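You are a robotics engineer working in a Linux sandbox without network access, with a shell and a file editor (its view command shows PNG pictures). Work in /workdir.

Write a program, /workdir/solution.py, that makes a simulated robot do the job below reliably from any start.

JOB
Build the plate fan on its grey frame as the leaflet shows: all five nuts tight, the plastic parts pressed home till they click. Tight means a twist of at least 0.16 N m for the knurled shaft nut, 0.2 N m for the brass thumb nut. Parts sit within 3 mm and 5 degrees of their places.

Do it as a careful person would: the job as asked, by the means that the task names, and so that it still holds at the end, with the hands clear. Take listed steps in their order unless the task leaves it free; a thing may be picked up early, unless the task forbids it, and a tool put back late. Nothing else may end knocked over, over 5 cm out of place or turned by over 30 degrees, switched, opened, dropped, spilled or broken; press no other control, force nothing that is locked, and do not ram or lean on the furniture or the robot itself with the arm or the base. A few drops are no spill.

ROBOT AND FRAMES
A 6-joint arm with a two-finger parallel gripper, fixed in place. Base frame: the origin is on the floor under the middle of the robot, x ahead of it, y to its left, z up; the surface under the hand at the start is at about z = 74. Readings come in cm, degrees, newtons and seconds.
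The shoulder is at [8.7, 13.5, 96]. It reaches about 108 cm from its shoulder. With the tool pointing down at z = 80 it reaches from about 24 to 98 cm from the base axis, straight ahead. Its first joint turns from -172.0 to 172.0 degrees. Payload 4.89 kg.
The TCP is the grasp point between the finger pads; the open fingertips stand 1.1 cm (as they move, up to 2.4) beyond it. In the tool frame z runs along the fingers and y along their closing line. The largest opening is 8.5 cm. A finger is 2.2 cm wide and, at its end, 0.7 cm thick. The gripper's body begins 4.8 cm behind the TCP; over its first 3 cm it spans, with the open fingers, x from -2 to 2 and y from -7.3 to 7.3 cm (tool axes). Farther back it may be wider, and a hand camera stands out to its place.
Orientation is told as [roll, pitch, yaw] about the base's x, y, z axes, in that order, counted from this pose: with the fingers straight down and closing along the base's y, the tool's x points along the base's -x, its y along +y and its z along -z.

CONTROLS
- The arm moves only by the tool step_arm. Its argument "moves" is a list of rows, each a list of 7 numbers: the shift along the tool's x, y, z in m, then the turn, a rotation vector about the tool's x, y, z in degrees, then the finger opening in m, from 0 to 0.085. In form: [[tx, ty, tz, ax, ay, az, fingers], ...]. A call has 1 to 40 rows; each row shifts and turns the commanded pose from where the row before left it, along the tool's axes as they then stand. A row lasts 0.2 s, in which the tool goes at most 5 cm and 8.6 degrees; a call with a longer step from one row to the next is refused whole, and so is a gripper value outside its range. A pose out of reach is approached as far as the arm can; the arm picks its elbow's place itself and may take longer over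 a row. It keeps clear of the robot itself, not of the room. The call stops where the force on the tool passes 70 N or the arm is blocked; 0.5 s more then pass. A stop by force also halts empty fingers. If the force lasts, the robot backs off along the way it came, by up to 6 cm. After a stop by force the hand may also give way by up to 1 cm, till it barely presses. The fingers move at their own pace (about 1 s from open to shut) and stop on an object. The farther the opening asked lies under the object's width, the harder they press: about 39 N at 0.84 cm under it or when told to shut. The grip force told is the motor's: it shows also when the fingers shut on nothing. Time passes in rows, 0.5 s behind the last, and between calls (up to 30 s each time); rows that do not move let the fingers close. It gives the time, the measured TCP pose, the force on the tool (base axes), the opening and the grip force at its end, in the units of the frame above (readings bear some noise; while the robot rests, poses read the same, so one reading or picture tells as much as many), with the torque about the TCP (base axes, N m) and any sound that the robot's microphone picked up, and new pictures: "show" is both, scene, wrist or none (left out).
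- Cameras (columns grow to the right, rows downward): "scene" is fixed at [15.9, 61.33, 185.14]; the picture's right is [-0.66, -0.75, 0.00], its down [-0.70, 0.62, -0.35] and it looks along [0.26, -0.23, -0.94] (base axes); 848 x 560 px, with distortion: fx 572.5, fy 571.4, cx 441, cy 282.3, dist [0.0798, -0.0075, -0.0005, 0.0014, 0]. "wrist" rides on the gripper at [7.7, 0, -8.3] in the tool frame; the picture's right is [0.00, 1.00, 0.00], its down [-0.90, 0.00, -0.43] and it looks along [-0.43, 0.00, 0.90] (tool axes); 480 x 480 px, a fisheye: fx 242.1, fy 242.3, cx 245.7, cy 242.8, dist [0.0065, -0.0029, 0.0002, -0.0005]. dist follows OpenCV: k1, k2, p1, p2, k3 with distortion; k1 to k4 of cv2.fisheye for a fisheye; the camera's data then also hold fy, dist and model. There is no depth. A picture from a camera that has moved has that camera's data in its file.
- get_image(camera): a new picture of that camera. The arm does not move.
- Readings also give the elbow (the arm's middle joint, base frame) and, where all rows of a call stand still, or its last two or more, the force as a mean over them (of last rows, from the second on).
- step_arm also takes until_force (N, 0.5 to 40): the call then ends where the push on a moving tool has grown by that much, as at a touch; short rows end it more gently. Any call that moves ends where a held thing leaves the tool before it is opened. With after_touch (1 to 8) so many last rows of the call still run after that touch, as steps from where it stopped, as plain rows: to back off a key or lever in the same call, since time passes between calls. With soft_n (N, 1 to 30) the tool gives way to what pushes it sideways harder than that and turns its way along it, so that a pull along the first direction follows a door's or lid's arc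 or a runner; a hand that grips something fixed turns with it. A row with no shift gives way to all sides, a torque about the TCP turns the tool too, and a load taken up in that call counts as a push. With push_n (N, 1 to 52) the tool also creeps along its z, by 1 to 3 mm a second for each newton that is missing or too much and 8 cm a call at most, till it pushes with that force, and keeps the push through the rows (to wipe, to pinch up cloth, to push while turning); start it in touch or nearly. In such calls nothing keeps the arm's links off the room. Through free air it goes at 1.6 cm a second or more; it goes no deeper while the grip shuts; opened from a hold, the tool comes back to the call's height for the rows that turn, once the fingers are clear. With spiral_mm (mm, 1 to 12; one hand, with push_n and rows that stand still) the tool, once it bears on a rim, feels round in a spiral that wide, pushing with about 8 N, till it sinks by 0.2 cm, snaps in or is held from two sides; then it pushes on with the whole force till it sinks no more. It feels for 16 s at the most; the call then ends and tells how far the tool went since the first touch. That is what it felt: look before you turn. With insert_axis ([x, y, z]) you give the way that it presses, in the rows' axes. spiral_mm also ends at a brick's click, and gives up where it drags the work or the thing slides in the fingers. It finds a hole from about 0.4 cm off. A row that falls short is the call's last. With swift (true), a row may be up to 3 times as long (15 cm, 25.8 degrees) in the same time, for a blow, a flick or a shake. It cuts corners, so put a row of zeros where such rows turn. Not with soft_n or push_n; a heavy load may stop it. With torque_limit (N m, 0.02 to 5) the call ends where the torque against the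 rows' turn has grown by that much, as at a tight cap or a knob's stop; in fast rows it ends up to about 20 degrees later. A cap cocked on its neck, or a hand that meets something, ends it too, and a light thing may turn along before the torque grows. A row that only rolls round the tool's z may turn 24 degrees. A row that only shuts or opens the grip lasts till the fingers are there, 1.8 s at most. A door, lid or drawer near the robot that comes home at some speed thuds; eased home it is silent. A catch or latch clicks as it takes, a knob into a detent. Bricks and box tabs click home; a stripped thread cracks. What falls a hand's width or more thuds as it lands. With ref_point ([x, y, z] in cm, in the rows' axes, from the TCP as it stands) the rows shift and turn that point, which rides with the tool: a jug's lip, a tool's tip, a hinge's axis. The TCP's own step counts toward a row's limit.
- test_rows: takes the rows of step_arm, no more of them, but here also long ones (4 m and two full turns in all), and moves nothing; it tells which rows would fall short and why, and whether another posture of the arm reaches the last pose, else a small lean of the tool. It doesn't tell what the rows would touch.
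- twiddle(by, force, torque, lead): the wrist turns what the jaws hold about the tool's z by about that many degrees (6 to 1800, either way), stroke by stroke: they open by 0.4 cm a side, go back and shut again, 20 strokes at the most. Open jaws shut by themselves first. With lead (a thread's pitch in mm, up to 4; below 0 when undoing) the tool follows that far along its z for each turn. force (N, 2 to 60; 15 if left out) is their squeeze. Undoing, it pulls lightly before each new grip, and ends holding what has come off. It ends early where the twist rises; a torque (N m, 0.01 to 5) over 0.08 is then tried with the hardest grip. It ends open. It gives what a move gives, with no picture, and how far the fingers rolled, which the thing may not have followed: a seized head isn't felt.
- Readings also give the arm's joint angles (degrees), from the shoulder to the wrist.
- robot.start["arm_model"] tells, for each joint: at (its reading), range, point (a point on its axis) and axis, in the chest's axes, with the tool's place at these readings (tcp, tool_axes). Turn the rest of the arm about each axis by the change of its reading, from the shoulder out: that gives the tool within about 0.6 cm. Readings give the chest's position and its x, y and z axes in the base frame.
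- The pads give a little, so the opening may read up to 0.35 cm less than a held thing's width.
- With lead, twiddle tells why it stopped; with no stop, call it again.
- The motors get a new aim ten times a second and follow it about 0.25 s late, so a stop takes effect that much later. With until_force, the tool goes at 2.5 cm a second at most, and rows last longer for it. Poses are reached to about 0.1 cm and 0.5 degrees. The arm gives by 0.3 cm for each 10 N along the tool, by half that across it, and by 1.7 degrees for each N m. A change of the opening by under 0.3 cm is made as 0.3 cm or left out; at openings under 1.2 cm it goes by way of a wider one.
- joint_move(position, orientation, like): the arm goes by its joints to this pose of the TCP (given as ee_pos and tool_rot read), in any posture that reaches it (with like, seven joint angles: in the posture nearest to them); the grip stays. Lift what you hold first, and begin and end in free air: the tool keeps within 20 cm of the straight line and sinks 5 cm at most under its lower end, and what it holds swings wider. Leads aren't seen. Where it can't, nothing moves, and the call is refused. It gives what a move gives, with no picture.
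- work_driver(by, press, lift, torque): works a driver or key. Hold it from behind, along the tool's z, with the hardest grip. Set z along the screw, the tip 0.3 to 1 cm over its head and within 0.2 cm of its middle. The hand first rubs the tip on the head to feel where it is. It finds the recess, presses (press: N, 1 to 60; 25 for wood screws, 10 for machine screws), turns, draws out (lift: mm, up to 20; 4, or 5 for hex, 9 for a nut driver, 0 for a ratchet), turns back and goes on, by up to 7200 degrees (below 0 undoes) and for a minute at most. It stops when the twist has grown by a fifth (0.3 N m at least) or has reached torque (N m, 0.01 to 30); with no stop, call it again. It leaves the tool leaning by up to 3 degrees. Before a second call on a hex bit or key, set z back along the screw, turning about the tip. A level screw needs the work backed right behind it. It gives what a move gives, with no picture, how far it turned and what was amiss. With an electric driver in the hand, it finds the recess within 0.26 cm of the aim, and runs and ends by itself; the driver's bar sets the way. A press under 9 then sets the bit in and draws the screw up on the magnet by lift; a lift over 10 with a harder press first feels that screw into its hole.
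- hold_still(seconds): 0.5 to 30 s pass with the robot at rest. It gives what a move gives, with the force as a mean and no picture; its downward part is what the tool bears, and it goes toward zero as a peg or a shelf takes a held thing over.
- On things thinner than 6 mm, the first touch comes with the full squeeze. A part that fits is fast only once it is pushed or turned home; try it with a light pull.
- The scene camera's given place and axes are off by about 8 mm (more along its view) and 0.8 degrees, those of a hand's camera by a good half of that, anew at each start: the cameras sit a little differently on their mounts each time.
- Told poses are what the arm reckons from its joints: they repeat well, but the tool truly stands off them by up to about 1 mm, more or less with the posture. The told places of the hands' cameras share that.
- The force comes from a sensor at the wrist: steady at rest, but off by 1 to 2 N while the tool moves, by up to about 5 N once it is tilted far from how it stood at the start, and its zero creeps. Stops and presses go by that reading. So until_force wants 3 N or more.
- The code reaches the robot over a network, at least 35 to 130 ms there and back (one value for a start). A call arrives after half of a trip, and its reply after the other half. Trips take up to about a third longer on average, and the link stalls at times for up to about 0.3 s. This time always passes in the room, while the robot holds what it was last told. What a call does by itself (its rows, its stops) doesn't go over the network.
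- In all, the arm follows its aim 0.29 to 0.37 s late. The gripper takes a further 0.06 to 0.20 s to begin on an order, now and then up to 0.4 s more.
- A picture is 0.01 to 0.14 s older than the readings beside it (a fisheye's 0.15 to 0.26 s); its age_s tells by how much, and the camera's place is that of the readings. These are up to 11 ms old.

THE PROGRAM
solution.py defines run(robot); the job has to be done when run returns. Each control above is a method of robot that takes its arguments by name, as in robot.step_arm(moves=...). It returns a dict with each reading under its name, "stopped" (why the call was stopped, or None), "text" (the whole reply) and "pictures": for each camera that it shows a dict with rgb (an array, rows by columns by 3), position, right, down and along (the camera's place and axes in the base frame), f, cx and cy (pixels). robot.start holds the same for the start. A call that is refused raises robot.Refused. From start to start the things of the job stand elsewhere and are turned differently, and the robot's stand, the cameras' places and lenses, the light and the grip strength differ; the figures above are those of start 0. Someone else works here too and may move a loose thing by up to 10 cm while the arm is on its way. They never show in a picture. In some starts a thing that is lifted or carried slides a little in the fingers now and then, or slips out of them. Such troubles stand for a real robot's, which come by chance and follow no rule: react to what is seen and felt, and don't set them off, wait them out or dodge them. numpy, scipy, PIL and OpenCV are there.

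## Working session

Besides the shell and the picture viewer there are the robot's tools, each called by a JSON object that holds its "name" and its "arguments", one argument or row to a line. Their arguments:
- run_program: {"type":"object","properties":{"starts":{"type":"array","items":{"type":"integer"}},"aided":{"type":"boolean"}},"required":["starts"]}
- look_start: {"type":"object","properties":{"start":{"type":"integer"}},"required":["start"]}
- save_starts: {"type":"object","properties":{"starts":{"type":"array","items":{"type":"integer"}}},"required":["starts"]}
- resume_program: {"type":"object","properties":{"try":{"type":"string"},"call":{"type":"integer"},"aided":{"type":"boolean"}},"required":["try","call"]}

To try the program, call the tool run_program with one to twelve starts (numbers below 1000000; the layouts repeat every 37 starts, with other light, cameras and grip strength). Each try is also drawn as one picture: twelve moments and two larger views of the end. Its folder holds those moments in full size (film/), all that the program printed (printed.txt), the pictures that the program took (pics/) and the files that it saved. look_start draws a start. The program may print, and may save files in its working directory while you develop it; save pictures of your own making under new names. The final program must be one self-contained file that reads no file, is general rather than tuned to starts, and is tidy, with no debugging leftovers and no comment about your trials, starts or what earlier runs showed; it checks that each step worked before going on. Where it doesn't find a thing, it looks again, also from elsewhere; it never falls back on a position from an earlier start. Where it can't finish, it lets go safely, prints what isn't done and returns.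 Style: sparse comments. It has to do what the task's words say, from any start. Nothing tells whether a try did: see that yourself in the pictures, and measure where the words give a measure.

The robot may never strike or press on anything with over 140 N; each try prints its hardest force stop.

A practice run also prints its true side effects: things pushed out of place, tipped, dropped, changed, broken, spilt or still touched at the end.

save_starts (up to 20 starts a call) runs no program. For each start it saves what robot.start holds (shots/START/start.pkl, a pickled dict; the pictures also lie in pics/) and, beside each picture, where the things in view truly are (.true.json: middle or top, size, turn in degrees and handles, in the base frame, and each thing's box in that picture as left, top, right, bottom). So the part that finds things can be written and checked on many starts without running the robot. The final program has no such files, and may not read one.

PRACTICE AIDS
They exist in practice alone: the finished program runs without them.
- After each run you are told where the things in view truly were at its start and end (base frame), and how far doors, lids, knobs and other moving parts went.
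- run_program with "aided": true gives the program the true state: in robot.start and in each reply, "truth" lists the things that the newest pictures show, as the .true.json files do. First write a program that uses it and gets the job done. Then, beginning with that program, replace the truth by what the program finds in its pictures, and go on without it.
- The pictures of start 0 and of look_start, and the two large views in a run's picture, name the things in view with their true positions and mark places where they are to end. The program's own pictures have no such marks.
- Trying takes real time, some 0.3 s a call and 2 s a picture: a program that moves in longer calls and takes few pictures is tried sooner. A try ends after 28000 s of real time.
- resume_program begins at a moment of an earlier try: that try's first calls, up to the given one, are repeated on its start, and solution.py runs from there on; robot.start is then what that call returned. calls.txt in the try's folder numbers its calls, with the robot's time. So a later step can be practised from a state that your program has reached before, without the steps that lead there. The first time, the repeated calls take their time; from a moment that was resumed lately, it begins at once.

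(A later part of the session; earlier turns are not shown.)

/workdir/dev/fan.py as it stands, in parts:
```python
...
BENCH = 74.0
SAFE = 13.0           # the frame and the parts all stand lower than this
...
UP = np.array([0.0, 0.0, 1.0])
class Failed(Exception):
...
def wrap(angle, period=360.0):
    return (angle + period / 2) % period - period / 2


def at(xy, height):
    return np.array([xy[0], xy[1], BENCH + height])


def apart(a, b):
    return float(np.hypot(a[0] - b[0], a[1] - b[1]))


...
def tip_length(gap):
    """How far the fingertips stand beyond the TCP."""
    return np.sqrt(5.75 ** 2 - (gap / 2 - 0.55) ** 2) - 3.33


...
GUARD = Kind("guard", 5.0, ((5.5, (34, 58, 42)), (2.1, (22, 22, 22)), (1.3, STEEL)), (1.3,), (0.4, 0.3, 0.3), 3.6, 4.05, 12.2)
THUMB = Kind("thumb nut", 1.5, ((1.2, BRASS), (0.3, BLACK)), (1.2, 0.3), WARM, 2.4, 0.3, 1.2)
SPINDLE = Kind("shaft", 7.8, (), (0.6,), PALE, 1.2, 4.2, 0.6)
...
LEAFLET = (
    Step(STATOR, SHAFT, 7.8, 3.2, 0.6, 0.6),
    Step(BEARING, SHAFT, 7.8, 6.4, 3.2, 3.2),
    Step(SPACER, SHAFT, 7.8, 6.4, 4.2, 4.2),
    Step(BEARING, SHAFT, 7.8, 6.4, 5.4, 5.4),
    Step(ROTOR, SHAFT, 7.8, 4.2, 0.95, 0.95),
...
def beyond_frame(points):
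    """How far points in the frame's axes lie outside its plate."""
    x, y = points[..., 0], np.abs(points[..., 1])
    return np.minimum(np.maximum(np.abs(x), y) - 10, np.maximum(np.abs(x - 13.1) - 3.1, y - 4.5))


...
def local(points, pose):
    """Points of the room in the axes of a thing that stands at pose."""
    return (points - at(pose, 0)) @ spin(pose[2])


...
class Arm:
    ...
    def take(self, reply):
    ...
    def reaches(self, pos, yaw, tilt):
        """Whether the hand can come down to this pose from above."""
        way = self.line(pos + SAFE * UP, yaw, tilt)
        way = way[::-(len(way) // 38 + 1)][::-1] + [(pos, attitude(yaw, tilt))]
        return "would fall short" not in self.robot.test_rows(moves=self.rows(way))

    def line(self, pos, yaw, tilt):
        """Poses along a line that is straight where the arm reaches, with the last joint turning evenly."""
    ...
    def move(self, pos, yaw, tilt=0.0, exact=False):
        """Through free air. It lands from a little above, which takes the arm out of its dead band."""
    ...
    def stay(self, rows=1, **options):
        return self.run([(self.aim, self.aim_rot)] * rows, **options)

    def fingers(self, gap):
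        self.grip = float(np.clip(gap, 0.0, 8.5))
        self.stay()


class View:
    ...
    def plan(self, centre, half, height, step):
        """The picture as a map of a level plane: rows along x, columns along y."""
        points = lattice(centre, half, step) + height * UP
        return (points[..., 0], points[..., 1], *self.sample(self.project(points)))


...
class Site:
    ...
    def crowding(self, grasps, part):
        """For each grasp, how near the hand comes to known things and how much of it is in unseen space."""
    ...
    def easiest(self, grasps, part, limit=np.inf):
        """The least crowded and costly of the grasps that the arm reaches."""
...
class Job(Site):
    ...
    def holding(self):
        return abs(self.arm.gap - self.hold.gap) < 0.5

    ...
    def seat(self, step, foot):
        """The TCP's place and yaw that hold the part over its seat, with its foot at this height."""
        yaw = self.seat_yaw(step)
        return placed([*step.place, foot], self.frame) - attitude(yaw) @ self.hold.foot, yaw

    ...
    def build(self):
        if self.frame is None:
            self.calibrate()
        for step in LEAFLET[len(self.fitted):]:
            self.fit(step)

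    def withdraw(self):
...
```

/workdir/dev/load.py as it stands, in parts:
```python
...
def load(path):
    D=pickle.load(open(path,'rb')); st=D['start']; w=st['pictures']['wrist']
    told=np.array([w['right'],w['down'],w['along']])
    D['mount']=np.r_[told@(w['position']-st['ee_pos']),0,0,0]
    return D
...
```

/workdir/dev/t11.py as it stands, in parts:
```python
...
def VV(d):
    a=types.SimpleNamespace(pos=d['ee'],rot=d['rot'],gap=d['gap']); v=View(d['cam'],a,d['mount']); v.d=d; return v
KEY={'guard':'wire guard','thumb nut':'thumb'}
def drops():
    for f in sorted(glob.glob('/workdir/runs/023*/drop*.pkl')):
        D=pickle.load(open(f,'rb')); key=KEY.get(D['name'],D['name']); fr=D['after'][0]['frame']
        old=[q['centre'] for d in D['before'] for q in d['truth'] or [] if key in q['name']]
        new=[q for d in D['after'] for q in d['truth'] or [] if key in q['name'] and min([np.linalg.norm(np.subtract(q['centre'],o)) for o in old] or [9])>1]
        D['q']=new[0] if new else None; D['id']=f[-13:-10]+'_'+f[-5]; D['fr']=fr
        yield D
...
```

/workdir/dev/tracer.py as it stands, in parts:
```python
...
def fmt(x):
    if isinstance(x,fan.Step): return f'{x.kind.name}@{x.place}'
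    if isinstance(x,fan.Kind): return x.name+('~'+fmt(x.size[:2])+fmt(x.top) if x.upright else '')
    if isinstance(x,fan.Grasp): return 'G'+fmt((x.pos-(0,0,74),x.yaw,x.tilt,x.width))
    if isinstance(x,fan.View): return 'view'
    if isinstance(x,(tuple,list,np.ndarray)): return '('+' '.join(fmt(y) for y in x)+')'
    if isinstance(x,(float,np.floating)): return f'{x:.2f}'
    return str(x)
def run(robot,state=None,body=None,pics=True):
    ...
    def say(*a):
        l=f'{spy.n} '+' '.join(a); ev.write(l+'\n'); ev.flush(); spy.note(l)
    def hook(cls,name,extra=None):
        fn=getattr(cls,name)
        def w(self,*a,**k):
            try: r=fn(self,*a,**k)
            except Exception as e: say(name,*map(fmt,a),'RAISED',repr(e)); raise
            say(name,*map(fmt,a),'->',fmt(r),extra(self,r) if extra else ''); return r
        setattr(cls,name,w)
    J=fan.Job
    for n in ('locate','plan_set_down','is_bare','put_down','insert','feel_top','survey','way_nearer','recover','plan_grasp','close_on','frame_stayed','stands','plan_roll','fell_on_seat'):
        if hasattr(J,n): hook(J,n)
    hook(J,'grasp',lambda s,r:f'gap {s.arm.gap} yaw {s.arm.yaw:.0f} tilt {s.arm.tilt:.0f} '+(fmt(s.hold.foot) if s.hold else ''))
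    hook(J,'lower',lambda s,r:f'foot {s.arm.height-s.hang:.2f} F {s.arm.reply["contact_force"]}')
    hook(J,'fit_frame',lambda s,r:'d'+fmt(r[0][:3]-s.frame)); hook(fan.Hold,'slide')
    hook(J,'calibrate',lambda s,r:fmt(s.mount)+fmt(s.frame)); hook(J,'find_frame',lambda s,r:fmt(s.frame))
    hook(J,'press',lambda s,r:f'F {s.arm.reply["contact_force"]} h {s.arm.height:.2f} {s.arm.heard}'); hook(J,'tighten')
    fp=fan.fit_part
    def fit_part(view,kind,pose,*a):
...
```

```bash
cd /workdir/dev; df -h /workdir | tail -1; du -sh ../runs; cat > x_fish.py <<'E'
import fan
from fan import *
import os,pickle,time
from tracer import fmt
PLAN=[[0,1,2,3,4,5,6],[0,0,1,2,4,4,5,6],[1,2,2,3,3,5,5,7],[4,4,4,5,5,6,6],[5,5,6,6,6,7,7],[6,6,7,7,8,9,10],[7,8,8,9,9,10,10],[8,9,10,10,11,12,13],[11,11,12,13,14,15],[10,13,15,15],[15,15,15,16],[15,16,16,17,18,19]]
KEY={'guard':'wire guard','thumb nut':'thumb'}
def drop(job,step,rng):
    arm=job.arm; pos,yaw=job.seat(step,SAFE); pos[2]=BENCH+job.cruise
    if not arm.reaches(pos-SAFE*UP*.5,yaw,0): pass
    way=arm.line(pos,yaw,rng.uniform(-6,6))
    over=[i for i,(p,r) in enumerate(way) if apart(p,job.frame)<8.5]
    i=max(0,int(rng.choice(over+[len(way)-1]))-1)
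    way=way+[way[-1]]*3
    if rng.random()<0.5:
        p=way[i+1][0]+np.r_[rng.uniform(-2,2,2),0]; arm.move(p,yaw,rng.uniform(-6,6)); arm.fingers(job.hold.gap+1.2); arm.stay(3); return p
    while i>30:
        arm.run(way[:20]); way=way[20:]; i-=20
    rows=arm.rows(way[:i+4]); 
    for r in rows[i:]: r[6]=min(.085,(job.hold.gap+1.2)/100)
    arm.take(job.robot.step_arm(moves=rows)); arm.grip=rows[-1][6]*100; arm.stay(4)
    return way[i][0]
def pack(vs): return [dict(cam=v.picture,ee=v.tcp,rot=v.tool,gap=v.gap,mount=v.mount,frame=f,truth=v.truth) for v,f in vs]
def body(job,say,budget=4200,plans=PLAN):
    n=int(os.getcwd().split('start')[-1]); rng=np.random.default_rng(n); plan=list(plans[n%37%12]); t0=time.time(); J=Job
    pic=J.picture
    def picture(s):
        v=pic(s); v.gap=s.arm.gap; v.mount=s.mount; v.truth=s.robot.seen; return v
    J.picture=picture
    fv=J.frame_views
    def frame_views(s): s.lastviews=fv(s); return s.lastviews
    J.frame_views=frame_views
    fl=J.fallen
    def fallen(s,kind,before):
        r=fl(s,kind,before); key=KEY.get(kind.name,kind.name)
        tr={tuple(local(np.array(q['centre']),s.frame).round(1))+(q['tilt'],) for v,f in s.lastviews for q in v.truth or [] if key in q['name']}
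        pickle.dump(dict(name=kind.name,stage=len(s.fitted),before=pack(before),after=pack(s.lastviews)),open(f'fall{s.robot.n}.pkl','wb'))
        say('FALLEN',kind.name,'->',fmt(local(at(r[1],0),s.frame)[:2])+fmt(r[0])+f' tips {np.median([g.pos[2]-74-tip_length(g.width) for g in r[2]] or [0]):.1f}' if r else 'None','truth',fmt([t for t in tr if beyond_frame(np.array(t))<9]))
        return r
    J.fallen=fallen
    sh=J.shut
    def shut(s,g,tol):
        z=s.arm.pos[2]-g.pos[2]; gaps=[]; f=s.arm.fingers
        s.arm.fingers=lambda x:(f(x),gaps.append(s.arm.gap))
        r=sh(s,g,tol); del s.arm.fingers
        if tol>1: say('FISH shut',fmt(g),f'rel yaw {wrap(g.yaw-s.frame[2]):.0f} cost {g.cost:.0f} crowd {s.crowding([g],g.pos)[0]:.0f} above {z:.1f} gap {gaps[0]}',str(r))
        return r
    J.shut=shut
    ins=J.insert
    def insert(s,step):
        if len(s.fitted) in plan and s.holding():
            plan.remove(len(s.fitted)); p=drop(s,step,rng); say('DROP',step.kind.name,fmt(local(p,s.frame))); s.hold.told=1; return False
        return ins(s,step)
    J.insert=insert
    bn=J.bring_near
    def bring_near(s,step):
        if time.time()-t0>budget or not plan and s.hold is None and step.kind not in s.upset: raise Failed('TEST OVER')
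        return bn(s,step)
    J.bring_near=bring_near
    try: job.build()
    except Exception as e:
        import traceback; say('END',repr(e),'' if isinstance(e,Failed) else traceback.format_exc())
    job.withdraw()
E
cat > ../solution.py <<'E'
import sys
sys.path.insert(0,'/workdir/dev')
def run(robot):
    import tracer,x_fish
    tracer.run(robot,body=x_fish.body,pics=False)
E
cat > /tmp/t16.py <<'E'
from t11 import *
# plan the fishing grasps offline
K={q.kind.name:q.kind for q in LEAFLET}
st=pickle.load(open(sorted(glob.glob('/workdir/shots/*/start.pkl'))[0],'rb'))
for D in drops():
    if D['id'] not in('148_1','148_4','149_2','149_5','150_2','152_3','154_2','154_5','155_3','149_6','158_1','157_6','157_2'): continue
    kind=K[D['name']]; b,a=([(VV(d),d['frame']) for d in D[w]] for w in('before','after'))
    j=Job(types.SimpleNamespace(start=st,test_rows=lambda moves:'')); j.frame=D['fr']; j.fitted=list(LEAFLET[:D['stage']]); j.frame_views=lambda:a
    j.on_bench=lambda p:np.ones(p.shape[:-1],bool); t=time.time()
    shape,pose,gs=j.fallen(kind,b); g=j.easiest(gs,pose)
    print(D['id'],kind.name,local(at(pose,0),j.frame)[:2].round(1),len(gs),g and f'yaw {wrap(g.yaw-j.frame[2]):.0f} tilt {g.tilt:.0f} w {g.width:.1f} z {g.pos[2]-74:.1f} cost {g.cost:.0f} crowd {j.crowding([g],pose)[0]:.0f}',f'{time.time()-t:.1f}s')
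E
PYTHONPATH=. python3 /tmp/t16.py
```

```text
/dev/vda        252G   12G   70G  14% /
9.8G	../runsTraceback (most recent call last):
  File "/tmp/t16.py", line 1, in <module>
    from t11 import *
  File "/workdir/dev/t11.py", line 1, in <module>
    from load import *
  File "/workdir/dev/load.py", line 1, in <module>
    import pickle,numpy as np,types,time,cv2
ModuleNotFoundError: No module named 'cv2'
```

```bash
cd /workdir/dev; cp /tmp/t16.py .; python3 t16.py
```

```text
148_1 stator [ 4.6 -2. ] 540 yaw 160 tilt 12 w 4.3 z 3.3 cost 132 crowd 66 3.2s
148_4 bearing [-5.2 -2.6] 540 yaw -150 tilt -24 w 3.4 z 2.7 cost 108 crowd 241 3.0s
149_2 spacer [-2.3 -2.9] 540 yaw 46 tilt 12 w 1.9 z 2.7 cost 73 crowd 109 2.8s
149_5 rotor [ 3.2 -2.7] 480 yaw 136 tilt 12 w 7.3 z 3.8 cost 207 crowd 38 2.8s
149_6 impeller [10.9 -0.6] 8 yaw 176 tilt -37 w 5.2 z 8.4 cost 5 crowd 0 3.5s
150_2 shaft nut [6.3 1.1] 540 yaw -171 tilt 24 w 2.4 z 2.9 cost 96 crowd 111 2.6s
152_3 shaft nut [3.  5.6] 540 yaw -50 tilt -24 w 2.8 z 2.9 cost 95 crowd 205 2.2s
154_2 terminal block [ 9.  -3.5] 540 yaw -178 tilt -24 w 2.1 z 3.3 cost 89 crowd 54 2.5s
154_5 sleeve [ 5.  -2.9] 540 yaw 152 tilt 0 w 2.0 z 6.6 cost 62 crowd 36 3.0s
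155_3 capacitor [5.7 1.6] 540 yaw 25 tilt 0 w 3.1 z 6.5 cost 89 crowd 35 3.5s
157_2 sleeve [ 5.2 -9.7] 540 yaw 91 tilt -24 w 2.7 z 3.2 cost 103 crowd 20 3.5s
157_6 guard [4.3 1.8] 24 yaw 56 tilt -12 w 3.6 z 12.9 cost 1 crowd 0 3.8s
158_1 guard [  5.8 -13.4] 8 yaw 78 tilt -31 w 3.6 z 10.1 cost 6 crowd 0 3.1s
```

```bash
cd /workdir/dev; sed -i "s/,'fell_on_seat'/,'fish'/" tracer.py; sed -i "s/if isinstance(x,fan.View): return 'view'/if isinstance(x,fan.View) or isinstance(x,list) and x and isinstance(x[0],tuple) and isinstance(x[0][0],fan.View): return 'view'/" tracer.py; python3 -c "import tracer,x_fish"
```

```text
(no output)
```

{"name": "run_program", "arguments": {
  "starts": [185,186,187,188,189,190,191,192,193,194,195,196],
  "aided": true
}}

```text
start 185: the program ran to its end; ended at 2047 s after 979 calls; force stops 0; side effects: none; picture: runs/024_start185/film.png
truly, at the start (base frame, cm): plate fan frame middle [52.4, 38.9, 79.5], turned -90.0 degrees; small stator middle [67.8, 27.6, 75.2], turned 156.0 degrees; sealed bearing middle [32.4, 67.3, 74.5], turned 96.0 degrees; sealed bearing middle [35.0, 18.6, 74.5], turned -179.0 degrees; brass spacer middle [41.5, 57.7, 74.6], turned 90.0 degrees; small rotor middle [40.8, 3.7, 76.9], turned -118.0 degrees; guard sleeve middle [35.6, 57.8, 75.8], turned 22.0 degrees; guard sleeve middle [34.1, 44.0, 75.8], turned 156.0 degrees; guard sleeve middle [31.2, 48.3, 75.8], turned 102.0 degrees; guard sleeve middle [39.3, 64.8, 75.8], turned 145.0 degrees; small wire guard middle [59.5, 66.3, 76.5], turned -1.0 degrees; knurled shaft nut middle [35.9, 23.8, 74.8], turned 87.0 degrees; blue impeller middle [57.3, 14.1, 75.6], turned -88.0 degrees; white nose cap middle [65.0,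 -6.7, 75.0], turned 142.0 degrees; terminal block middle [38.1, 10.9, 75.1], turned -179.0 degrees; small capacitor middle [34.3, 30.1, 75.3], turned 166.0 degrees
truly, at the end (base frame, cm): plate fan frame middle [53.0, 40.1, 79.5], turned -90.0 degrees; small stator middle [53.0, 43.2, 75.8], turned 117.0 degrees; sealed bearing middle [53.0, 43.2, 77.7], turned 49.0 degrees; sealed bearing middle [50.6, 37.8, 74.5], turned -155.0 degrees; brass spacer middle [53.0, 43.2, 78.8], turned 168.0 degrees; small rotor middle [40.8, 3.7, 76.9], turned -118.0 degrees; guard sleeve middle [35.6, 57.8, 75.8], turned 22.0 degrees; guard sleeve middle [34.1, 44.0, 75.8], turned 156.0 degrees; guard sleeve middle [31.2, 48.3, 75.8], turned 102.0 degrees; guard sleeve middle [39.3, 64.8, 75.8], turned 145.0 degrees; small wire guard middle [59.5, 66.3, 76.5], turned -1.0 degrees; knurled shaft nut middle [35.9, 23.8, 74.8], turned 87.0 degrees; blue impeller middle [57.3, 14.1, 75.6], turned -88.0 degrees; white nose cap middle [65.0, -6.7, 75.0], turned 142.0 degrees; terminal block middle [38.1, 10.9, 75.1], turned -179.0 degrees; small capacitor middle [34.3, 30.1, 75.3], turned 166.0 degrees
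real 2184s

start 186: the program ran to its end; ended at 2455 s after 1180 calls; force stops 0; side effects: none; picture: runs/024_start186/film.png
truly, at the start (base frame, cm): plate fan frame middle [59.8, 32.8, 79.5], turned -86.0 degrees; small stator middle [42.5, 0.9, 75.2], turned 82.0 degrees; sealed bearing middle [66.8, 51.8, 74.5], turned -115.0 degrees; sealed bearing middle [53.3, 52.8, 74.5], turned -11.0 degrees; brass spacer middle [43.3, 41.0, 74.6], turned -36.0 degrees; small rotor middle [46.2, 9.3, 76.9], turned -102.0 degrees; guard sleeve middle [51.4, 85.7, 75.8], turned -142.0 degrees; guard sleeve middle [40.7, 27.3, 75.8], turned 30.0 degrees; guard sleeve middle [38.1, 52.1, 75.8], turned -90.0 degrees; guard sleeve middle [57.8, 79.1, 75.8], turned -20.0 degrees; small wire guard middle [75.0, 68.4, 76.5], turned 117.0 degrees; knurled shaft nut middle [43.3, 34.5, 74.8], turned -121.0 degrees; blue impeller middle [62.0, 8.4, 75.6], turned -74.0 degrees; white nose cap middle [72.9, -14.2, 75.0], turned 121.0 degrees; terminal block middle [43.3, 17.5, 75.1], turned -131.0 degrees; small capacitor middle [43.3, 52.6, 75.3], turned 151.0 degrees
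truly, at the end (base frame, cm): plate fan frame middle [60.3, 34.2, 79.5], turned -96.0 degrees; small stator middle [60.7, 37.3, 75.8], turned -135.0 degrees; sealed bearing middle [60.7, 37.3, 77.7], turned 21.0 degrees; sealed bearing middle [60.7, 37.3, 79.9], turned 48.0 degrees; brass spacer middle [60.7, 37.3, 78.8], turned -141.0 degrees; small rotor middle [74.6, 7.5, 76.8], turned 113.0 degrees; guard sleeve middle [51.4, 85.7, 75.8], turned -142.0 degrees; guard sleeve middle [40.7, 27.3, 75.8], turned 30.0 degrees; guard sleeve middle [38.1, 52.1, 75.8], turned -90.0 degrees; guard sleeve middle [57.8, 79.1, 75.8], turned -20.0 degrees; small wire guard middle [75.0, 68.4, 76.5], turned 117.0 degrees; knurled shaft nut middle [43.3, 34.5, 74.8], turned -121.0 degrees; blue impeller middle [62.0, 8.4, 75.6], turned -74.0 degrees; white nose cap middle [72.9, -14.2, 75.0], turned 121.0 degrees; terminal block middle [43.3, 17.5, 75.1], turned -131.0 degrees; small capacitor middle [43.3, 52.6, 75.3], turned 151.0 degrees
real 2523s

start 187: the program ran to its end; ended at 1674 s after 914 calls; force stops 0; side effects: none; picture: runs/024_start187/film.png
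truly, at the start (base frame, cm): plate fan frame middle [55.3, 31.4, 79.5], turned -89.0 degrees; small stator middle [40.9, 5.6, 75.2], turned 173.0 degrees; sealed bearing middle [30.1, 58.4, 74.5], turned -120.0 degrees; sealed bearing middle [37.8, 47.4, 74.5], turned -75.0 degrees; brass spacer middle [28.9, 13.5, 74.6], turned -32.0 degrees; small rotor middle [59.6, -9.6, 76.9], turned -43.0 degrees; guard sleeve middle [35.2, 34.5, 75.8], turned 177.0 degrees; guard sleeve middle [37.2, 62.0, 75.8], turned 51.0 degrees; guard sleeve middle [31.1, 35.1, 75.8], turned 31.0 degrees; guard sleeve middle [36.4, 56.5, 75.8], turned -168.0 degrees; small wire guard middle [59.9, 58.3, 76.5], turned 68.0 degrees; knurled shaft nut middle [36.9, 15.4, 74.8], turned -28.0 degrees; blue impeller middle [57.1, 7.1, 75.6], turned -92.0 degrees; white nose cap middle [48.5, -8.1, 75.0], turned 151.0 degrees; terminal block middle [37.8, 24.9, 75.1], turned 105.0 degrees; small capacitor middle [30.4, 51.2, 75.3], turned -105.0 degrees
truly, at the end (base frame, cm): plate fan frame middle [55.3, 31.3, 79.5], turned -89.0 degrees; small stator middle [55.2, 34.5, 75.8], turned -177.0 degrees; sealed bearing middle [52.1, 39.9, 74.5], turned 78.0 degrees; sealed bearing middle [55.2, 34.5, 77.7], turned -115.0 degrees; brass spacer middle [49.8, 37.3, 75.0], turned 98.0 degrees; small rotor middle [59.6, -9.6, 76.9], turned -43.0 degrees; guard sleeve middle [35.2, 34.5, 75.8], turned 177.0 degrees; guard sleeve middle [37.2, 62.0, 75.8], turned 51.0 degrees; guard sleeve middle [31.1, 35.1, 75.8], turned 31.0 degrees; guard sleeve middle [36.4, 56.5, 75.8], turned -168.0 degrees; small wire guard middle [59.9, 58.3, 76.5], turned 68.0 degrees; knurled shaft nut middle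 [36.9, 15.4, 74.8], turned -28.0 degrees; blue impeller middle [57.1, 7.1, 75.6], turned -92.0 degrees; white nose cap middle [48.5, -8.1, 75.0], turned 151.0 degrees; terminal block middle [37.8, 24.9, 75.1], turned 105.0 degrees; small capacitor middle [30.4, 51.2, 75.3], turned -105.0 degrees
real 1834s

start 188: the program ran to its end; ended at 1913 s after 914 calls; force stops 0; side effects: none; picture: runs/024_start188/film.png
truly, at the start (base frame, cm): plate fan frame middle [55.9, 37.2, 79.5], turned -96.0 degrees; small stator middle [38.9, 3.0, 75.2], turned 79.0 degrees; sealed bearing middle [34.0, 66.1, 74.5], turned 139.0 degrees; sealed bearing middle [75.4, 49.4, 74.5], turned 102.0 degrees; brass spacer middle [44.2, 74.9, 74.6], turned -54.0 degrees; small rotor middle [39.8, 15.4, 76.9], turned -72.0 degrees; guard sleeve middle [33.8, 37.7, 75.8], turned 45.0 degrees; guard sleeve middle [50.2, 80.4, 75.8], turned 106.0 degrees; guard sleeve middle [48.3, 55.2, 75.8], turned 61.0 degrees; guard sleeve middle [46.5, 70.8, 75.8], turned -176.0 degrees; small wire guard middle [64.7, 68.1, 76.5], turned -76.0 degrees; knurled shaft nut middle [37.7, 31.7, 74.8], turned -53.0 degrees; blue impeller middle [60.5, 14.4, 75.6], turned -90.0 degrees; white nose cap middle [71.6, -6.9, 75.0], turned -169.0 degrees; terminal block middle [65.5, -0.2, 75.1], turned -120.0 degrees; small capacitor middle [40.7, 42.4, 75.3], turned 115.0 degrees
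truly, at the end (base frame, cm): plate fan frame middle [55.6, 37.0, 79.5], turned -95.0 degrees; sealed bearing middle [55.9, 40.2, 79.9], turned -39.0 degrees; small rotor middle [55.9, 40.2, 77.8], turned -85.0 degrees; guard sleeve middle [33.8, 37.7, 75.8], turned 45.0 degrees; guard sleeve middle [50.2, 80.4, 75.8], turned 106.0 degrees; guard sleeve middle [48.3, 55.2, 75.8], turned 61.0 degrees; guard sleeve middle [46.5, 70.8, 75.8], turned -176.0 degrees; small wire guard middle [64.7, 68.1, 76.5], turned -76.0 degrees; knurled shaft nut middle [50.7, 38.5, 74.7], turned -30.0 degrees; blue impeller middle [60.5, 14.4, 75.6], turned -90.0 degrees; white nose cap middle [71.6, -6.9, 75.0], turned -169.0 degrees; terminal block middle [65.5, -0.2, 75.1], turned -120.0 degrees; small capacitor middle [40.7, 42.4, 75.3], turned 115.0 degrees; terminal cover middle [43.1, -9.5, 75.9], turned -158.0 degrees; brass thumb nut middle [35.5, 84.7, 74.8], turned -60.0 degrees; brass thumb nut middle [39.0, 76.7, 74.8], turned 172.0 degrees
real 2171s

start 189: the program ran to its end; ended at 1877 s after 889 calls; force stops 0; side effects: none; picture: runs/024_start189/film.png
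truly, at the start (base frame, cm): plate fan frame middle [60.4, 44.3, 79.5], turned 90.0 degrees; small stator middle [36.4, 9.0, 75.2], turned -45.0 degrees; sealed bearing middle [32.6, 82.6, 74.5], turned -88.0 degrees; sealed bearing middle [44.5, 29.1, 74.5], turned 132.0 degrees; brass spacer middle [47.4, 17.7, 74.6], turned 2.0 degrees; small rotor middle [52.7, -0.3, 76.9], turned -172.0 degrees; guard sleeve middle [33.0, 69.9, 75.8], turned -97.0 degrees; guard sleeve middle [35.0, 86.9, 75.8], turned -159.0 degrees; guard sleeve middle [42.8, 52.0, 75.8], turned -52.0 degrees; guard sleeve middle [40.1, 64.9, 75.8], turned 19.0 degrees; small wire guard middle [56.6, 72.1, 76.5], turned 89.0 degrees; knurled shaft nut middle [29.9, 57.9, 74.8], turned -110.0 degrees; blue impeller middle [57.9, 20.9, 75.6], turned -93.0 degrees; white nose cap middle [41.3, -4.0, 75.0], turned 135.0 degrees; terminal block middle [34.4, 19.6, 75.1], turned -161.0 degrees; small capacitor middle [41.8, 37.8, 75.3], turned 120.0 degrees
truly, at the end (base frame, cm): plate fan frame middle [61.0, 44.9, 79.5], turned 91.0 degrees; sealed bearing middle [61.0, 41.7, 79.9], turned 113.0 degrees; small rotor middle [61.1, 41.8, 77.8], turned -151.0 degrees; guard sleeve middle [33.0, 69.9, 75.8], turned -97.0 degrees; guard sleeve middle [35.0, 86.9, 75.8], turned -159.0 degrees; guard sleeve middle [42.8, 52.0, 75.8], turned -52.0 degrees; guard sleeve middle [40.1, 64.9, 75.8], turned 19.0 degrees; small wire guard middle [56.6, 72.1, 76.5], turned 89.0 degrees; knurled shaft nut middle [54.7, 39.5, 75.3], turned -24.0 degrees; blue impeller middle [57.9, 20.9, 75.6], turned -93.0 degrees; white nose cap middle [41.3, -4.0, 75.0], turned 135.0 degrees; terminal block middle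 [34.4, 19.6, 75.1], turned -161.0 degrees; small capacitor middle [41.8, 37.8, 75.3], turned 120.0 degrees; terminal cover middle [66.4, 4.1, 75.9], turned -93.0 degrees; brass thumb nut middle [39.0, 27.2, 74.8], turned 75.0 degrees; brass thumb nut middle [37.2, 31.8, 74.8], turned 18.0 degrees
real 2160s

start 190: the program ran to its end; ended at 3993 s after 1778 calls; force stops 0; side effects: none; picture: runs/024_start190/film.png
truly, at the start (base frame, cm): plate fan frame middle [51.8, 38.6, 79.5], turned -91.0 degrees; small stator middle [52.4, 1.0, 75.2], turned -178.0 degrees; sealed bearing middle [46.1, 60.9, 74.5], turned -114.0 degrees; sealed bearing middle [36.0, 42.4, 74.5], turned -117.0 degrees; brass spacer middle [29.3, 31.0, 74.6], turned 140.0 degrees; small rotor middle [40.9, 11.4, 76.9], turned -45.0 degrees; guard sleeve middle [33.1, 37.5, 75.8], turned -142.0 degrees; guard sleeve middle [38.9, 50.7, 75.8], turned -39.0 degrees; guard sleeve middle [31.0, 72.8, 75.8], turned -86.0 degrees; guard sleeve middle [35.4, 72.3, 75.8], turned -52.0 degrees; small wire guard middle [56.5, 77.8, 76.5], turned 79.0 degrees; knurled shaft nut middle [30.5, 24.8, 74.8], turned 16.0 degrees; blue impeller middle [54.3, 15.6, 75.6], turned -91.0 degrees; white nose cap middle [35.7, -2.1, 75.0], turned 62.0 degrees; terminal block middle [28.9, 43.1, 75.1], turned 72.0 degrees; small capacitor middle [53.8, 57.7, 75.3], turned -124.0 degrees
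truly, at the end (base frame, cm): plate fan frame middle [52.2, 39.1, 79.5], turned -90.0 degrees; small rotor middle [52.2, 42.2, 77.8], turned 4.0 degrees; guard sleeve middle [33.1, 37.5, 75.8], turned -142.0 degrees; guard sleeve middle [38.9, 50.7, 75.8], turned -39.0 degrees; guard sleeve middle [31.0, 72.8, 75.8], turned -86.0 degrees; guard sleeve middle [35.4, 72.3, 75.8], turned -52.0 degrees; small wire guard middle [56.5, 77.8, 76.5], turned 79.0 degrees; blue impeller middle [52.3, 42.3, 79.1], turned 73.0 degrees; white nose cap middle [52.2, 42.2, 81.7], turned 56.0 degrees; terminal block middle [50.4, 29.2, 76.0], turned 90.0 degrees; small capacitor middle [54.0, 29.2, 76.2], turned -90.0 degrees; terminal cover middle [66.4, 12.8, 77.9], turned -134.0 degrees; brass thumb nut middle [40.0, 58.8, 74.8], turned 40.0 degrees; brass thumb nut middle [31.4, 79.0, 74.8], turned -144.0 degrees; brass thumb nut middle [39.5, 84.3, 74.8], turned 147.0 degrees; brass thumb nut middle [33.9, 53.8, 74.8], turned 128.0 degrees
real 3839s

start 191: the program ran to its end; ended at 4250 s after 1893 calls; force stops 0; side effects: none; picture: runs/024_start191/film.png
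truly, at the start (base frame, cm): plate fan frame middle [62.0, -21.6, 79.5], turned -142.0 degrees; small stator middle [37.7, -22.0, 75.2], turned 56.0 degrees; sealed bearing middle [66.5, 2.9, 74.5], turned 96.0 degrees; sealed bearing middle [40.8, -15.0, 74.5], turned -150.0 degrees; brass spacer middle [61.1, -0.2, 74.6], turned 180.0 degrees; small rotor middle [26.8, -41.6, 76.9], turned 118.0 degrees; guard sleeve middle [58.9, 4.0, 75.8], turned 175.0 degrees; guard sleeve middle [69.8, -3.9, 75.8], turned 18.0 degrees; guard sleeve middle [73.1, 1.5, 75.8], turned 1.0 degrees; guard sleeve middle [65.4, 9.5, 75.8], turned 142.0 degrees; small wire guard middle [92.3, 1.0, 76.5], turned -30.0 degrees; knurled shaft nut middle [39.2, -34.1, 74.8], turned -90.0 degrees; blue impeller middle [47.3, -46.0, 75.6], turned -165.0 degrees; white nose cap middle [27.1, -55.6, 75.0], turned 67.0 degrees; terminal block middle [32.9, -26.7, 75.1], turned 167.0 degrees; small capacitor middle [53.5, -9.3, 75.3], turned 37.0 degrees
truly, at the end (base frame, cm): plate fan frame middle [62.0, -21.4, 79.5], turned -142.0 degrees; small rotor middle [64.5, -19.5, 77.8], turned 166.0 degrees; guard sleeve middle [58.9, 4.0, 75.8], turned 175.0 degrees; guard sleeve middle [69.8, -3.9, 75.8], turned 18.0 degrees; guard sleeve middle [73.1, 1.5, 75.8], turned 1.0 degrees; guard sleeve middle [65.4, 9.5, 75.8], turned 142.0 degrees; small wire guard middle [91.1, 0.8, 76.5], turned -31.0 degrees; blue impeller middle [64.4, -19.6, 79.1], turned -156.0 degrees; white nose cap middle [64.5, -19.5, 81.7], turned 66.0 degrees; terminal block middle [53.1, -26.1, 76.0], turned 38.0 degrees; small capacitor middle [55.3, -28.9, 76.2], turned -142.0 degrees; terminal cover middle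 [38.5, -50.8, 77.9], turned 5.0 degrees; brass thumb nut middle [76.9, -6.4, 74.8], turned 160.0 degrees; brass thumb nut middle [77.2, -30.2, 74.8], turned -135.0 degrees; brass thumb nut middle [79.8, 15.6, 74.8], turned 56.0 degrees; brass thumb nut middle [87.1, 23.9, 74.8], turned 12.0 degrees
real 4036s

start 192: the program ran to its end; ended at 2020 s after 913 calls; force stops 0; side effects: none; picture: runs/024_start192/film.png
truly, at the start (base frame, cm): plate fan frame middle [50.9, 56.7, 79.5], turned -45.0 degrees; small stator middle [62.7, 30.0, 75.2], turned 39.0 degrees; sealed bearing middle [20.1, 64.3, 74.5], turned -2.0 degrees; sealed bearing middle [33.0, 53.1, 74.5], turned -143.0 degrees; brass spacer middle [55.8, 71.8, 74.6], turned -176.0 degrees; small rotor middle [67.4, 16.9, 76.9], turned -79.0 degrees; guard sleeve middle [41.5, 76.7, 75.8], turned 104.0 degrees; guard sleeve middle [23.7, 54.0, 75.8], turned -33.0 degrees; guard sleeve middle [34.1, 45.7, 75.8], turned 123.0 degrees; guard sleeve middle [20.4, 77.5, 75.8], turned -108.0 degrees; small wire guard middle [30.9, 89.9, 76.5], turned -31.0 degrees; knurled shaft nut middle [27.3, 51.2, 74.8], turned 84.0 degrees; blue impeller middle [75.1, 43.0, 75.6], turned -37.0 degrees; white nose cap middle [52.2, 34.7, 75.0], turned -129.0 degrees; terminal block middle [45.0, 39.9, 75.1], turned 45.0 degrees; small capacitor middle [12.8, 79.7, 75.3], turned -130.0 degrees
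truly, at the end (base frame, cm): plate fan frame middle [50.9, 56.6, 79.5], turned -45.0 degrees; small rotor middle [48.7, 58.8, 77.8], turned 6.0 degrees; guard sleeve middle [41.5, 76.7, 75.8], turned 104.0 degrees; guard sleeve middle [23.7, 54.0, 75.8], turned -33.0 degrees; guard sleeve middle [34.1, 45.7, 75.8], turned 123.0 degrees; guard sleeve middle [20.4, 77.6, 75.8], turned -108.0 degrees; small wire guard middle [30.9, 89.9, 76.5], turned -31.0 degrees; blue impeller middle [48.8, 58.8, 79.1], turned -12.0 degrees; white nose cap middle [48.6, 58.8, 81.8], turned -64.0 degrees; terminal block middle [56.6, 48.3, 76.0], turned -45.0 degrees; small capacitor middle [59.1, 50.9, 76.2], turned 135.0 degrees; terminal cover middle [68.5, 36.1, 75.9], turned 21.0 degrees; brass thumb nut middle [16.6, 68.8, 74.8], turned 95.0 degrees; brass thumb nut middle [22.4, 59.0, 74.8], turned -77.0 degrees; brass thumb nut middle [35.2, 72.7, 74.8], turned -153.0 degrees; brass thumb nut middle [10.5, 87.3, 74.8], turned 114.0 degrees
real 2384s

start 193: the program ran to its end; ended at 2740 s after 1288 calls; force stops 0; side effects: pf sleeve2 on the floor; picture: runs/024_start193/film.png
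truly, at the start (base frame, cm): plate fan frame middle [61.4, 32.3, 79.5], turned -1.0 degrees; small stator middle [55.3, -12.4, 75.2], turned -128.0 degrees; sealed bearing middle [52.1, 10.9, 74.5], turned -19.0 degrees; sealed bearing middle [42.2, 16.4, 74.5], turned -126.0 degrees; brass spacer middle [50.5, 61.5, 74.6], turned 84.0 degrees; small rotor middle [51.5, 4.0, 76.9], turned -90.0 degrees; guard sleeve middle [72.6, 45.8, 75.8], turned 44.0 degrees; guard sleeve middle [70.5, 73.8, 75.8], turned 34.0 degrees; guard sleeve middle [48.4, 67.6, 75.8], turned 102.0 degrees; guard sleeve middle [41.9, 59.1, 75.8], turned -113.0 degrees; small wire guard middle [63.5, 60.0, 76.5], turned -90.0 degrees; knurled shaft nut middle [49.9, 17.2, 74.8], turned 15.0 degrees; blue impeller middle [69.4, 9.2, 75.6], turned -86.0 degrees; white nose cap middle [43.1, 4.9, 75.0], turned -166.0 degrees; terminal block middle [48.7, 47.6, 75.1], turned -155.0 degrees; small capacitor middle [44.5, 40.7, 75.3], turned 86.0 degrees
truly, at the end (base frame, cm): plate fan frame middle [61.3, 32.3, 79.5], turned -1.0 degrees; small rotor middle [58.2, 32.4, 77.8], turned -81.0 degrees; guard sleeve middle [66.0, 24.1, 81.4], turned 17.0 degrees; guard sleeve middle [66.4, 40.2, 81.4], turned 107.0 degrees; guard sleeve middle [50.1, 24.6, 81.4], turned 176.0 degrees; small wire guard middle [63.5, 60.1, 76.5], turned -90.0 degrees; blue impeller middle [58.2, 32.3, 79.1], turned -87.0 degrees; white nose cap middle [58.2, 32.4, 81.7], turned -107.0 degrees; terminal cover middle [71.2, 32.1, 76.4], turned 178.0 degrees; brass thumb nut middle [43.8, 73.4, 74.8], turned -177.0 degrees; brass thumb nut middle [37.4, 44.6, 74.8], turned 21.0 degrees; brass thumb nut middle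 [48.8, 74.0, 74.8], turned 6.0 degrees; brass thumb nut middle [51.1, 53.2, 74.8], turned -119.0 degrees; plate fan leaflet middle [92.8, 35.4, 87.3], turned -97.0 degrees
real 3080s

start 194: the program ran to its end; ended at 1759 s after 697 calls; force stops 0; side effects: none; picture: runs/024_start194/film.png
truly, at the start (base frame, cm): plate fan frame middle [71.3, 53.0, 79.5], turned -91.0 degrees; small stator middle [48.1, 28.4, 75.2], turned 127.0 degrees; sealed bearing middle [55.3, 51.8, 74.5], turned -12.0 degrees; sealed bearing middle [43.7, 78.2, 74.5], turned -130.0 degrees; brass spacer middle [55.3, 32.1, 74.6], turned -162.0 degrees; small rotor middle [56.8, 24.4, 76.9], turned -93.0 degrees; guard sleeve middle [47.6, 50.6, 75.8], turned -88.0 degrees; guard sleeve middle [58.1, 66.0, 75.8], turned 73.0 degrees; guard sleeve middle [49.5, 78.5, 75.8], turned 135.0 degrees; guard sleeve middle [54.8, 62.5, 75.8], turned 169.0 degrees; small wire guard middle [68.6, 79.0, 76.5], turned -87.0 degrees; knurled shaft nut middle [46.2, 18.0, 74.8], turned 127.0 degrees; blue impeller middle [70.9, 29.8, 75.6], turned -92.0 degrees; white nose cap middle [56.5, 11.4, 75.0], turned 144.0 degrees; terminal block middle [64.2, 19.3, 75.1], turned 27.0 degrees; small capacitor middle [47.3, 84.5, 75.3], turned -54.0 degrees
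truly, at the end (base frame, cm): plate fan frame middle [71.3, 53.0, 79.5], turned -91.0 degrees; small rotor middle [71.4, 56.2, 77.8], turned -113.0 degrees; guard sleeve middle [47.6, 50.6, 75.8], turned -88.0 degrees; guard sleeve middle [58.1, 66.0, 75.8], turned 73.0 degrees; guard sleeve middle [49.5, 78.5, 75.8], turned 135.0 degrees; guard sleeve middle [54.8, 62.5, 75.8], turned 169.0 degrees; small wire guard middle [68.6, 79.0, 76.5], turned -87.0 degrees; blue impeller middle [71.4, 56.0, 79.1], turned -103.0 degrees; white nose cap middle [71.4, 56.2, 81.8], turned 143.0 degrees; terminal block middle [69.3, 43.2, 76.0], turned 89.0 degrees; small capacitor middle [72.9, 43.1, 76.2], turned 89.0 degrees; terminal cover middle [67.3, 19.5, 75.9], turned 118.0 degrees; brass thumb nut middle [44.7, 64.3, 74.8], turned 15.0 degrees; brass thumb nut middle [49.0, 57.3, 74.8], turned -165.0 degrees; brass thumb nut middle [51.8, 71.0, 74.8], turned 34.0 degrees; brass thumb nut middle [55.9, 84.1, 74.8], turned 170.0 degrees
real 2274s

start 195: the program ran to its end; ended at 3531 s after 1429 calls; force stops 0; side effects: none; picture: runs/024_start195/film.png
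truly, at the start (base frame, cm): plate fan frame middle [51.5, 37.4, 79.5], turned 2.0 degrees; small stator middle [47.8, 17.2, 75.2], turned 174.0 degrees; sealed bearing middle [46.3, 55.3, 74.5], turned -134.0 degrees; sealed bearing middle [37.5, 60.8, 74.5], turned 69.0 degrees; brass spacer middle [37.7, 73.8, 74.6], turned 55.0 degrees; small rotor middle [39.0, -5.2, 76.9], turned -169.0 degrees; guard sleeve middle [45.9, 83.7, 75.8], turned -74.0 degrees; guard sleeve middle [51.4, 76.4, 75.8], turned -15.0 degrees; guard sleeve middle [44.6, 65.4, 75.8], turned 146.0 degrees; guard sleeve middle [34.5, 87.0, 75.8], turned 153.0 degrees; small wire guard middle [67.1, 66.1, 76.5], turned 32.0 degrees; knurled shaft nut middle [58.9, 19.8, 74.8], turned -11.0 degrees; blue impeller middle [60.5, 9.4, 75.6], turned -90.0 degrees; white nose cap middle [48.9, -9.2, 75.0], turned 69.0 degrees; terminal block middle [59.5, -8.0, 75.1], turned -89.0 degrees; small capacitor middle [51.1, 62.9, 75.3], turned -32.0 degrees
truly, at the end (base frame, cm): plate fan frame middle [51.3, 37.4, 79.5], turned 2.0 degrees; small rotor middle [48.2, 37.3, 77.8], turned -28.0 degrees; guard sleeve middle [40.5, 29.1, 81.4], turned -16.0 degrees; guard sleeve middle [56.5, 29.6, 81.4], turned -55.0 degrees; guard sleeve middle [40.0, 45.1, 81.4], turned -150.0 degrees; small wire guard middle [48.2, 37.3, 82.5], turned 92.0 degrees; blue impeller middle [48.2, 37.2, 79.1], turned -89.0 degrees; white nose cap middle [48.2, 37.3, 81.8], turned 101.0 degrees; terminal cover middle [61.2, 37.7, 76.4], turned -178.0 degrees; brass thumb nut middle [40.0, 45.1, 84.3], turned -161.0 degrees; brass thumb nut middle [56.4, 29.6, 84.3], turned -156.0 degrees; brass thumb nut middle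 [40.4, 29.1, 84.3], turned 109.0 degrees
real 4635s

start 196: the program ran to its end; ended at 3630 s after 1618 calls; force stops 0; side effects: none; picture: runs/024_start196/film.png
truly, at the start (base frame, cm): plate fan frame middle [51.0, 48.9, 79.5], turned -90.0 degrees; small stator middle [31.6, 48.6, 75.2], turned 158.0 degrees; sealed bearing middle [31.5, 59.8, 74.5], turned -162.0 degrees; sealed bearing middle [35.1, 12.5, 74.5], turned 105.0 degrees; brass spacer middle [64.6, 43.3, 74.6], turned 19.0 degrees; small rotor middle [43.0, 19.3, 76.9], turned -95.0 degrees; guard sleeve middle [41.5, 71.6, 75.8], turned -60.0 degrees; guard sleeve middle [33.8, 54.6, 75.8], turned 12.0 degrees; guard sleeve middle [29.6, 79.7, 75.8], turned -156.0 degrees; guard sleeve middle [41.0, 66.6, 75.8], turned -161.0 degrees; small wire guard middle [58.5, 75.3, 76.5], turned 84.0 degrees; knurled shaft nut middle [29.7, 67.9, 74.8], turned 0.0 degrees; blue impeller middle [62.7, 24.6, 75.6], turned -81.0 degrees; white nose cap middle [35.1, 20.7, 75.0], turned -90.0 degrees; terminal block middle [28.6, 20.0, 75.1], turned 105.0 degrees; small capacitor middle [35.7, 70.9, 75.3], turned 0.0 degrees
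truly, at the end (base frame, cm): plate fan frame middle [51.0, 48.9, 79.5], turned -90.0 degrees; small rotor middle [51.0, 52.1, 77.8], turned -104.0 degrees; guard sleeve middle [59.0, 60.1, 81.4], turned -110.0 degrees; guard sleeve middle [59.0, 44.1, 81.4], turned -47.0 degrees; guard sleeve middle [42.9, 60.0, 81.4], turned 124.0 degrees; guard sleeve middle [43.0, 44.0, 81.4], turned 130.0 degrees; small wire guard middle [51.0, 52.1, 82.5], turned 90.0 degrees; blue impeller middle [51.0, 51.9, 79.1], turned -90.0 degrees; white nose cap middle [51.0, 52.1, 81.7], turned -140.0 degrees; terminal cover middle [51.0, 39.0, 76.4], turned -90.0 degrees; brass thumb nut middle [33.7, 43.8, 74.7], turned 34.0 degrees; brass thumb nut middle [59.0, 44.0, 84.3], turned 130.0 degrees; brass thumb nut middle [39.8, 82.8, 74.8], turned -114.0 degrees; brass thumb nut middle [42.9, 60.0, 84.3], turned -102.0 degrees
real 4211s
```

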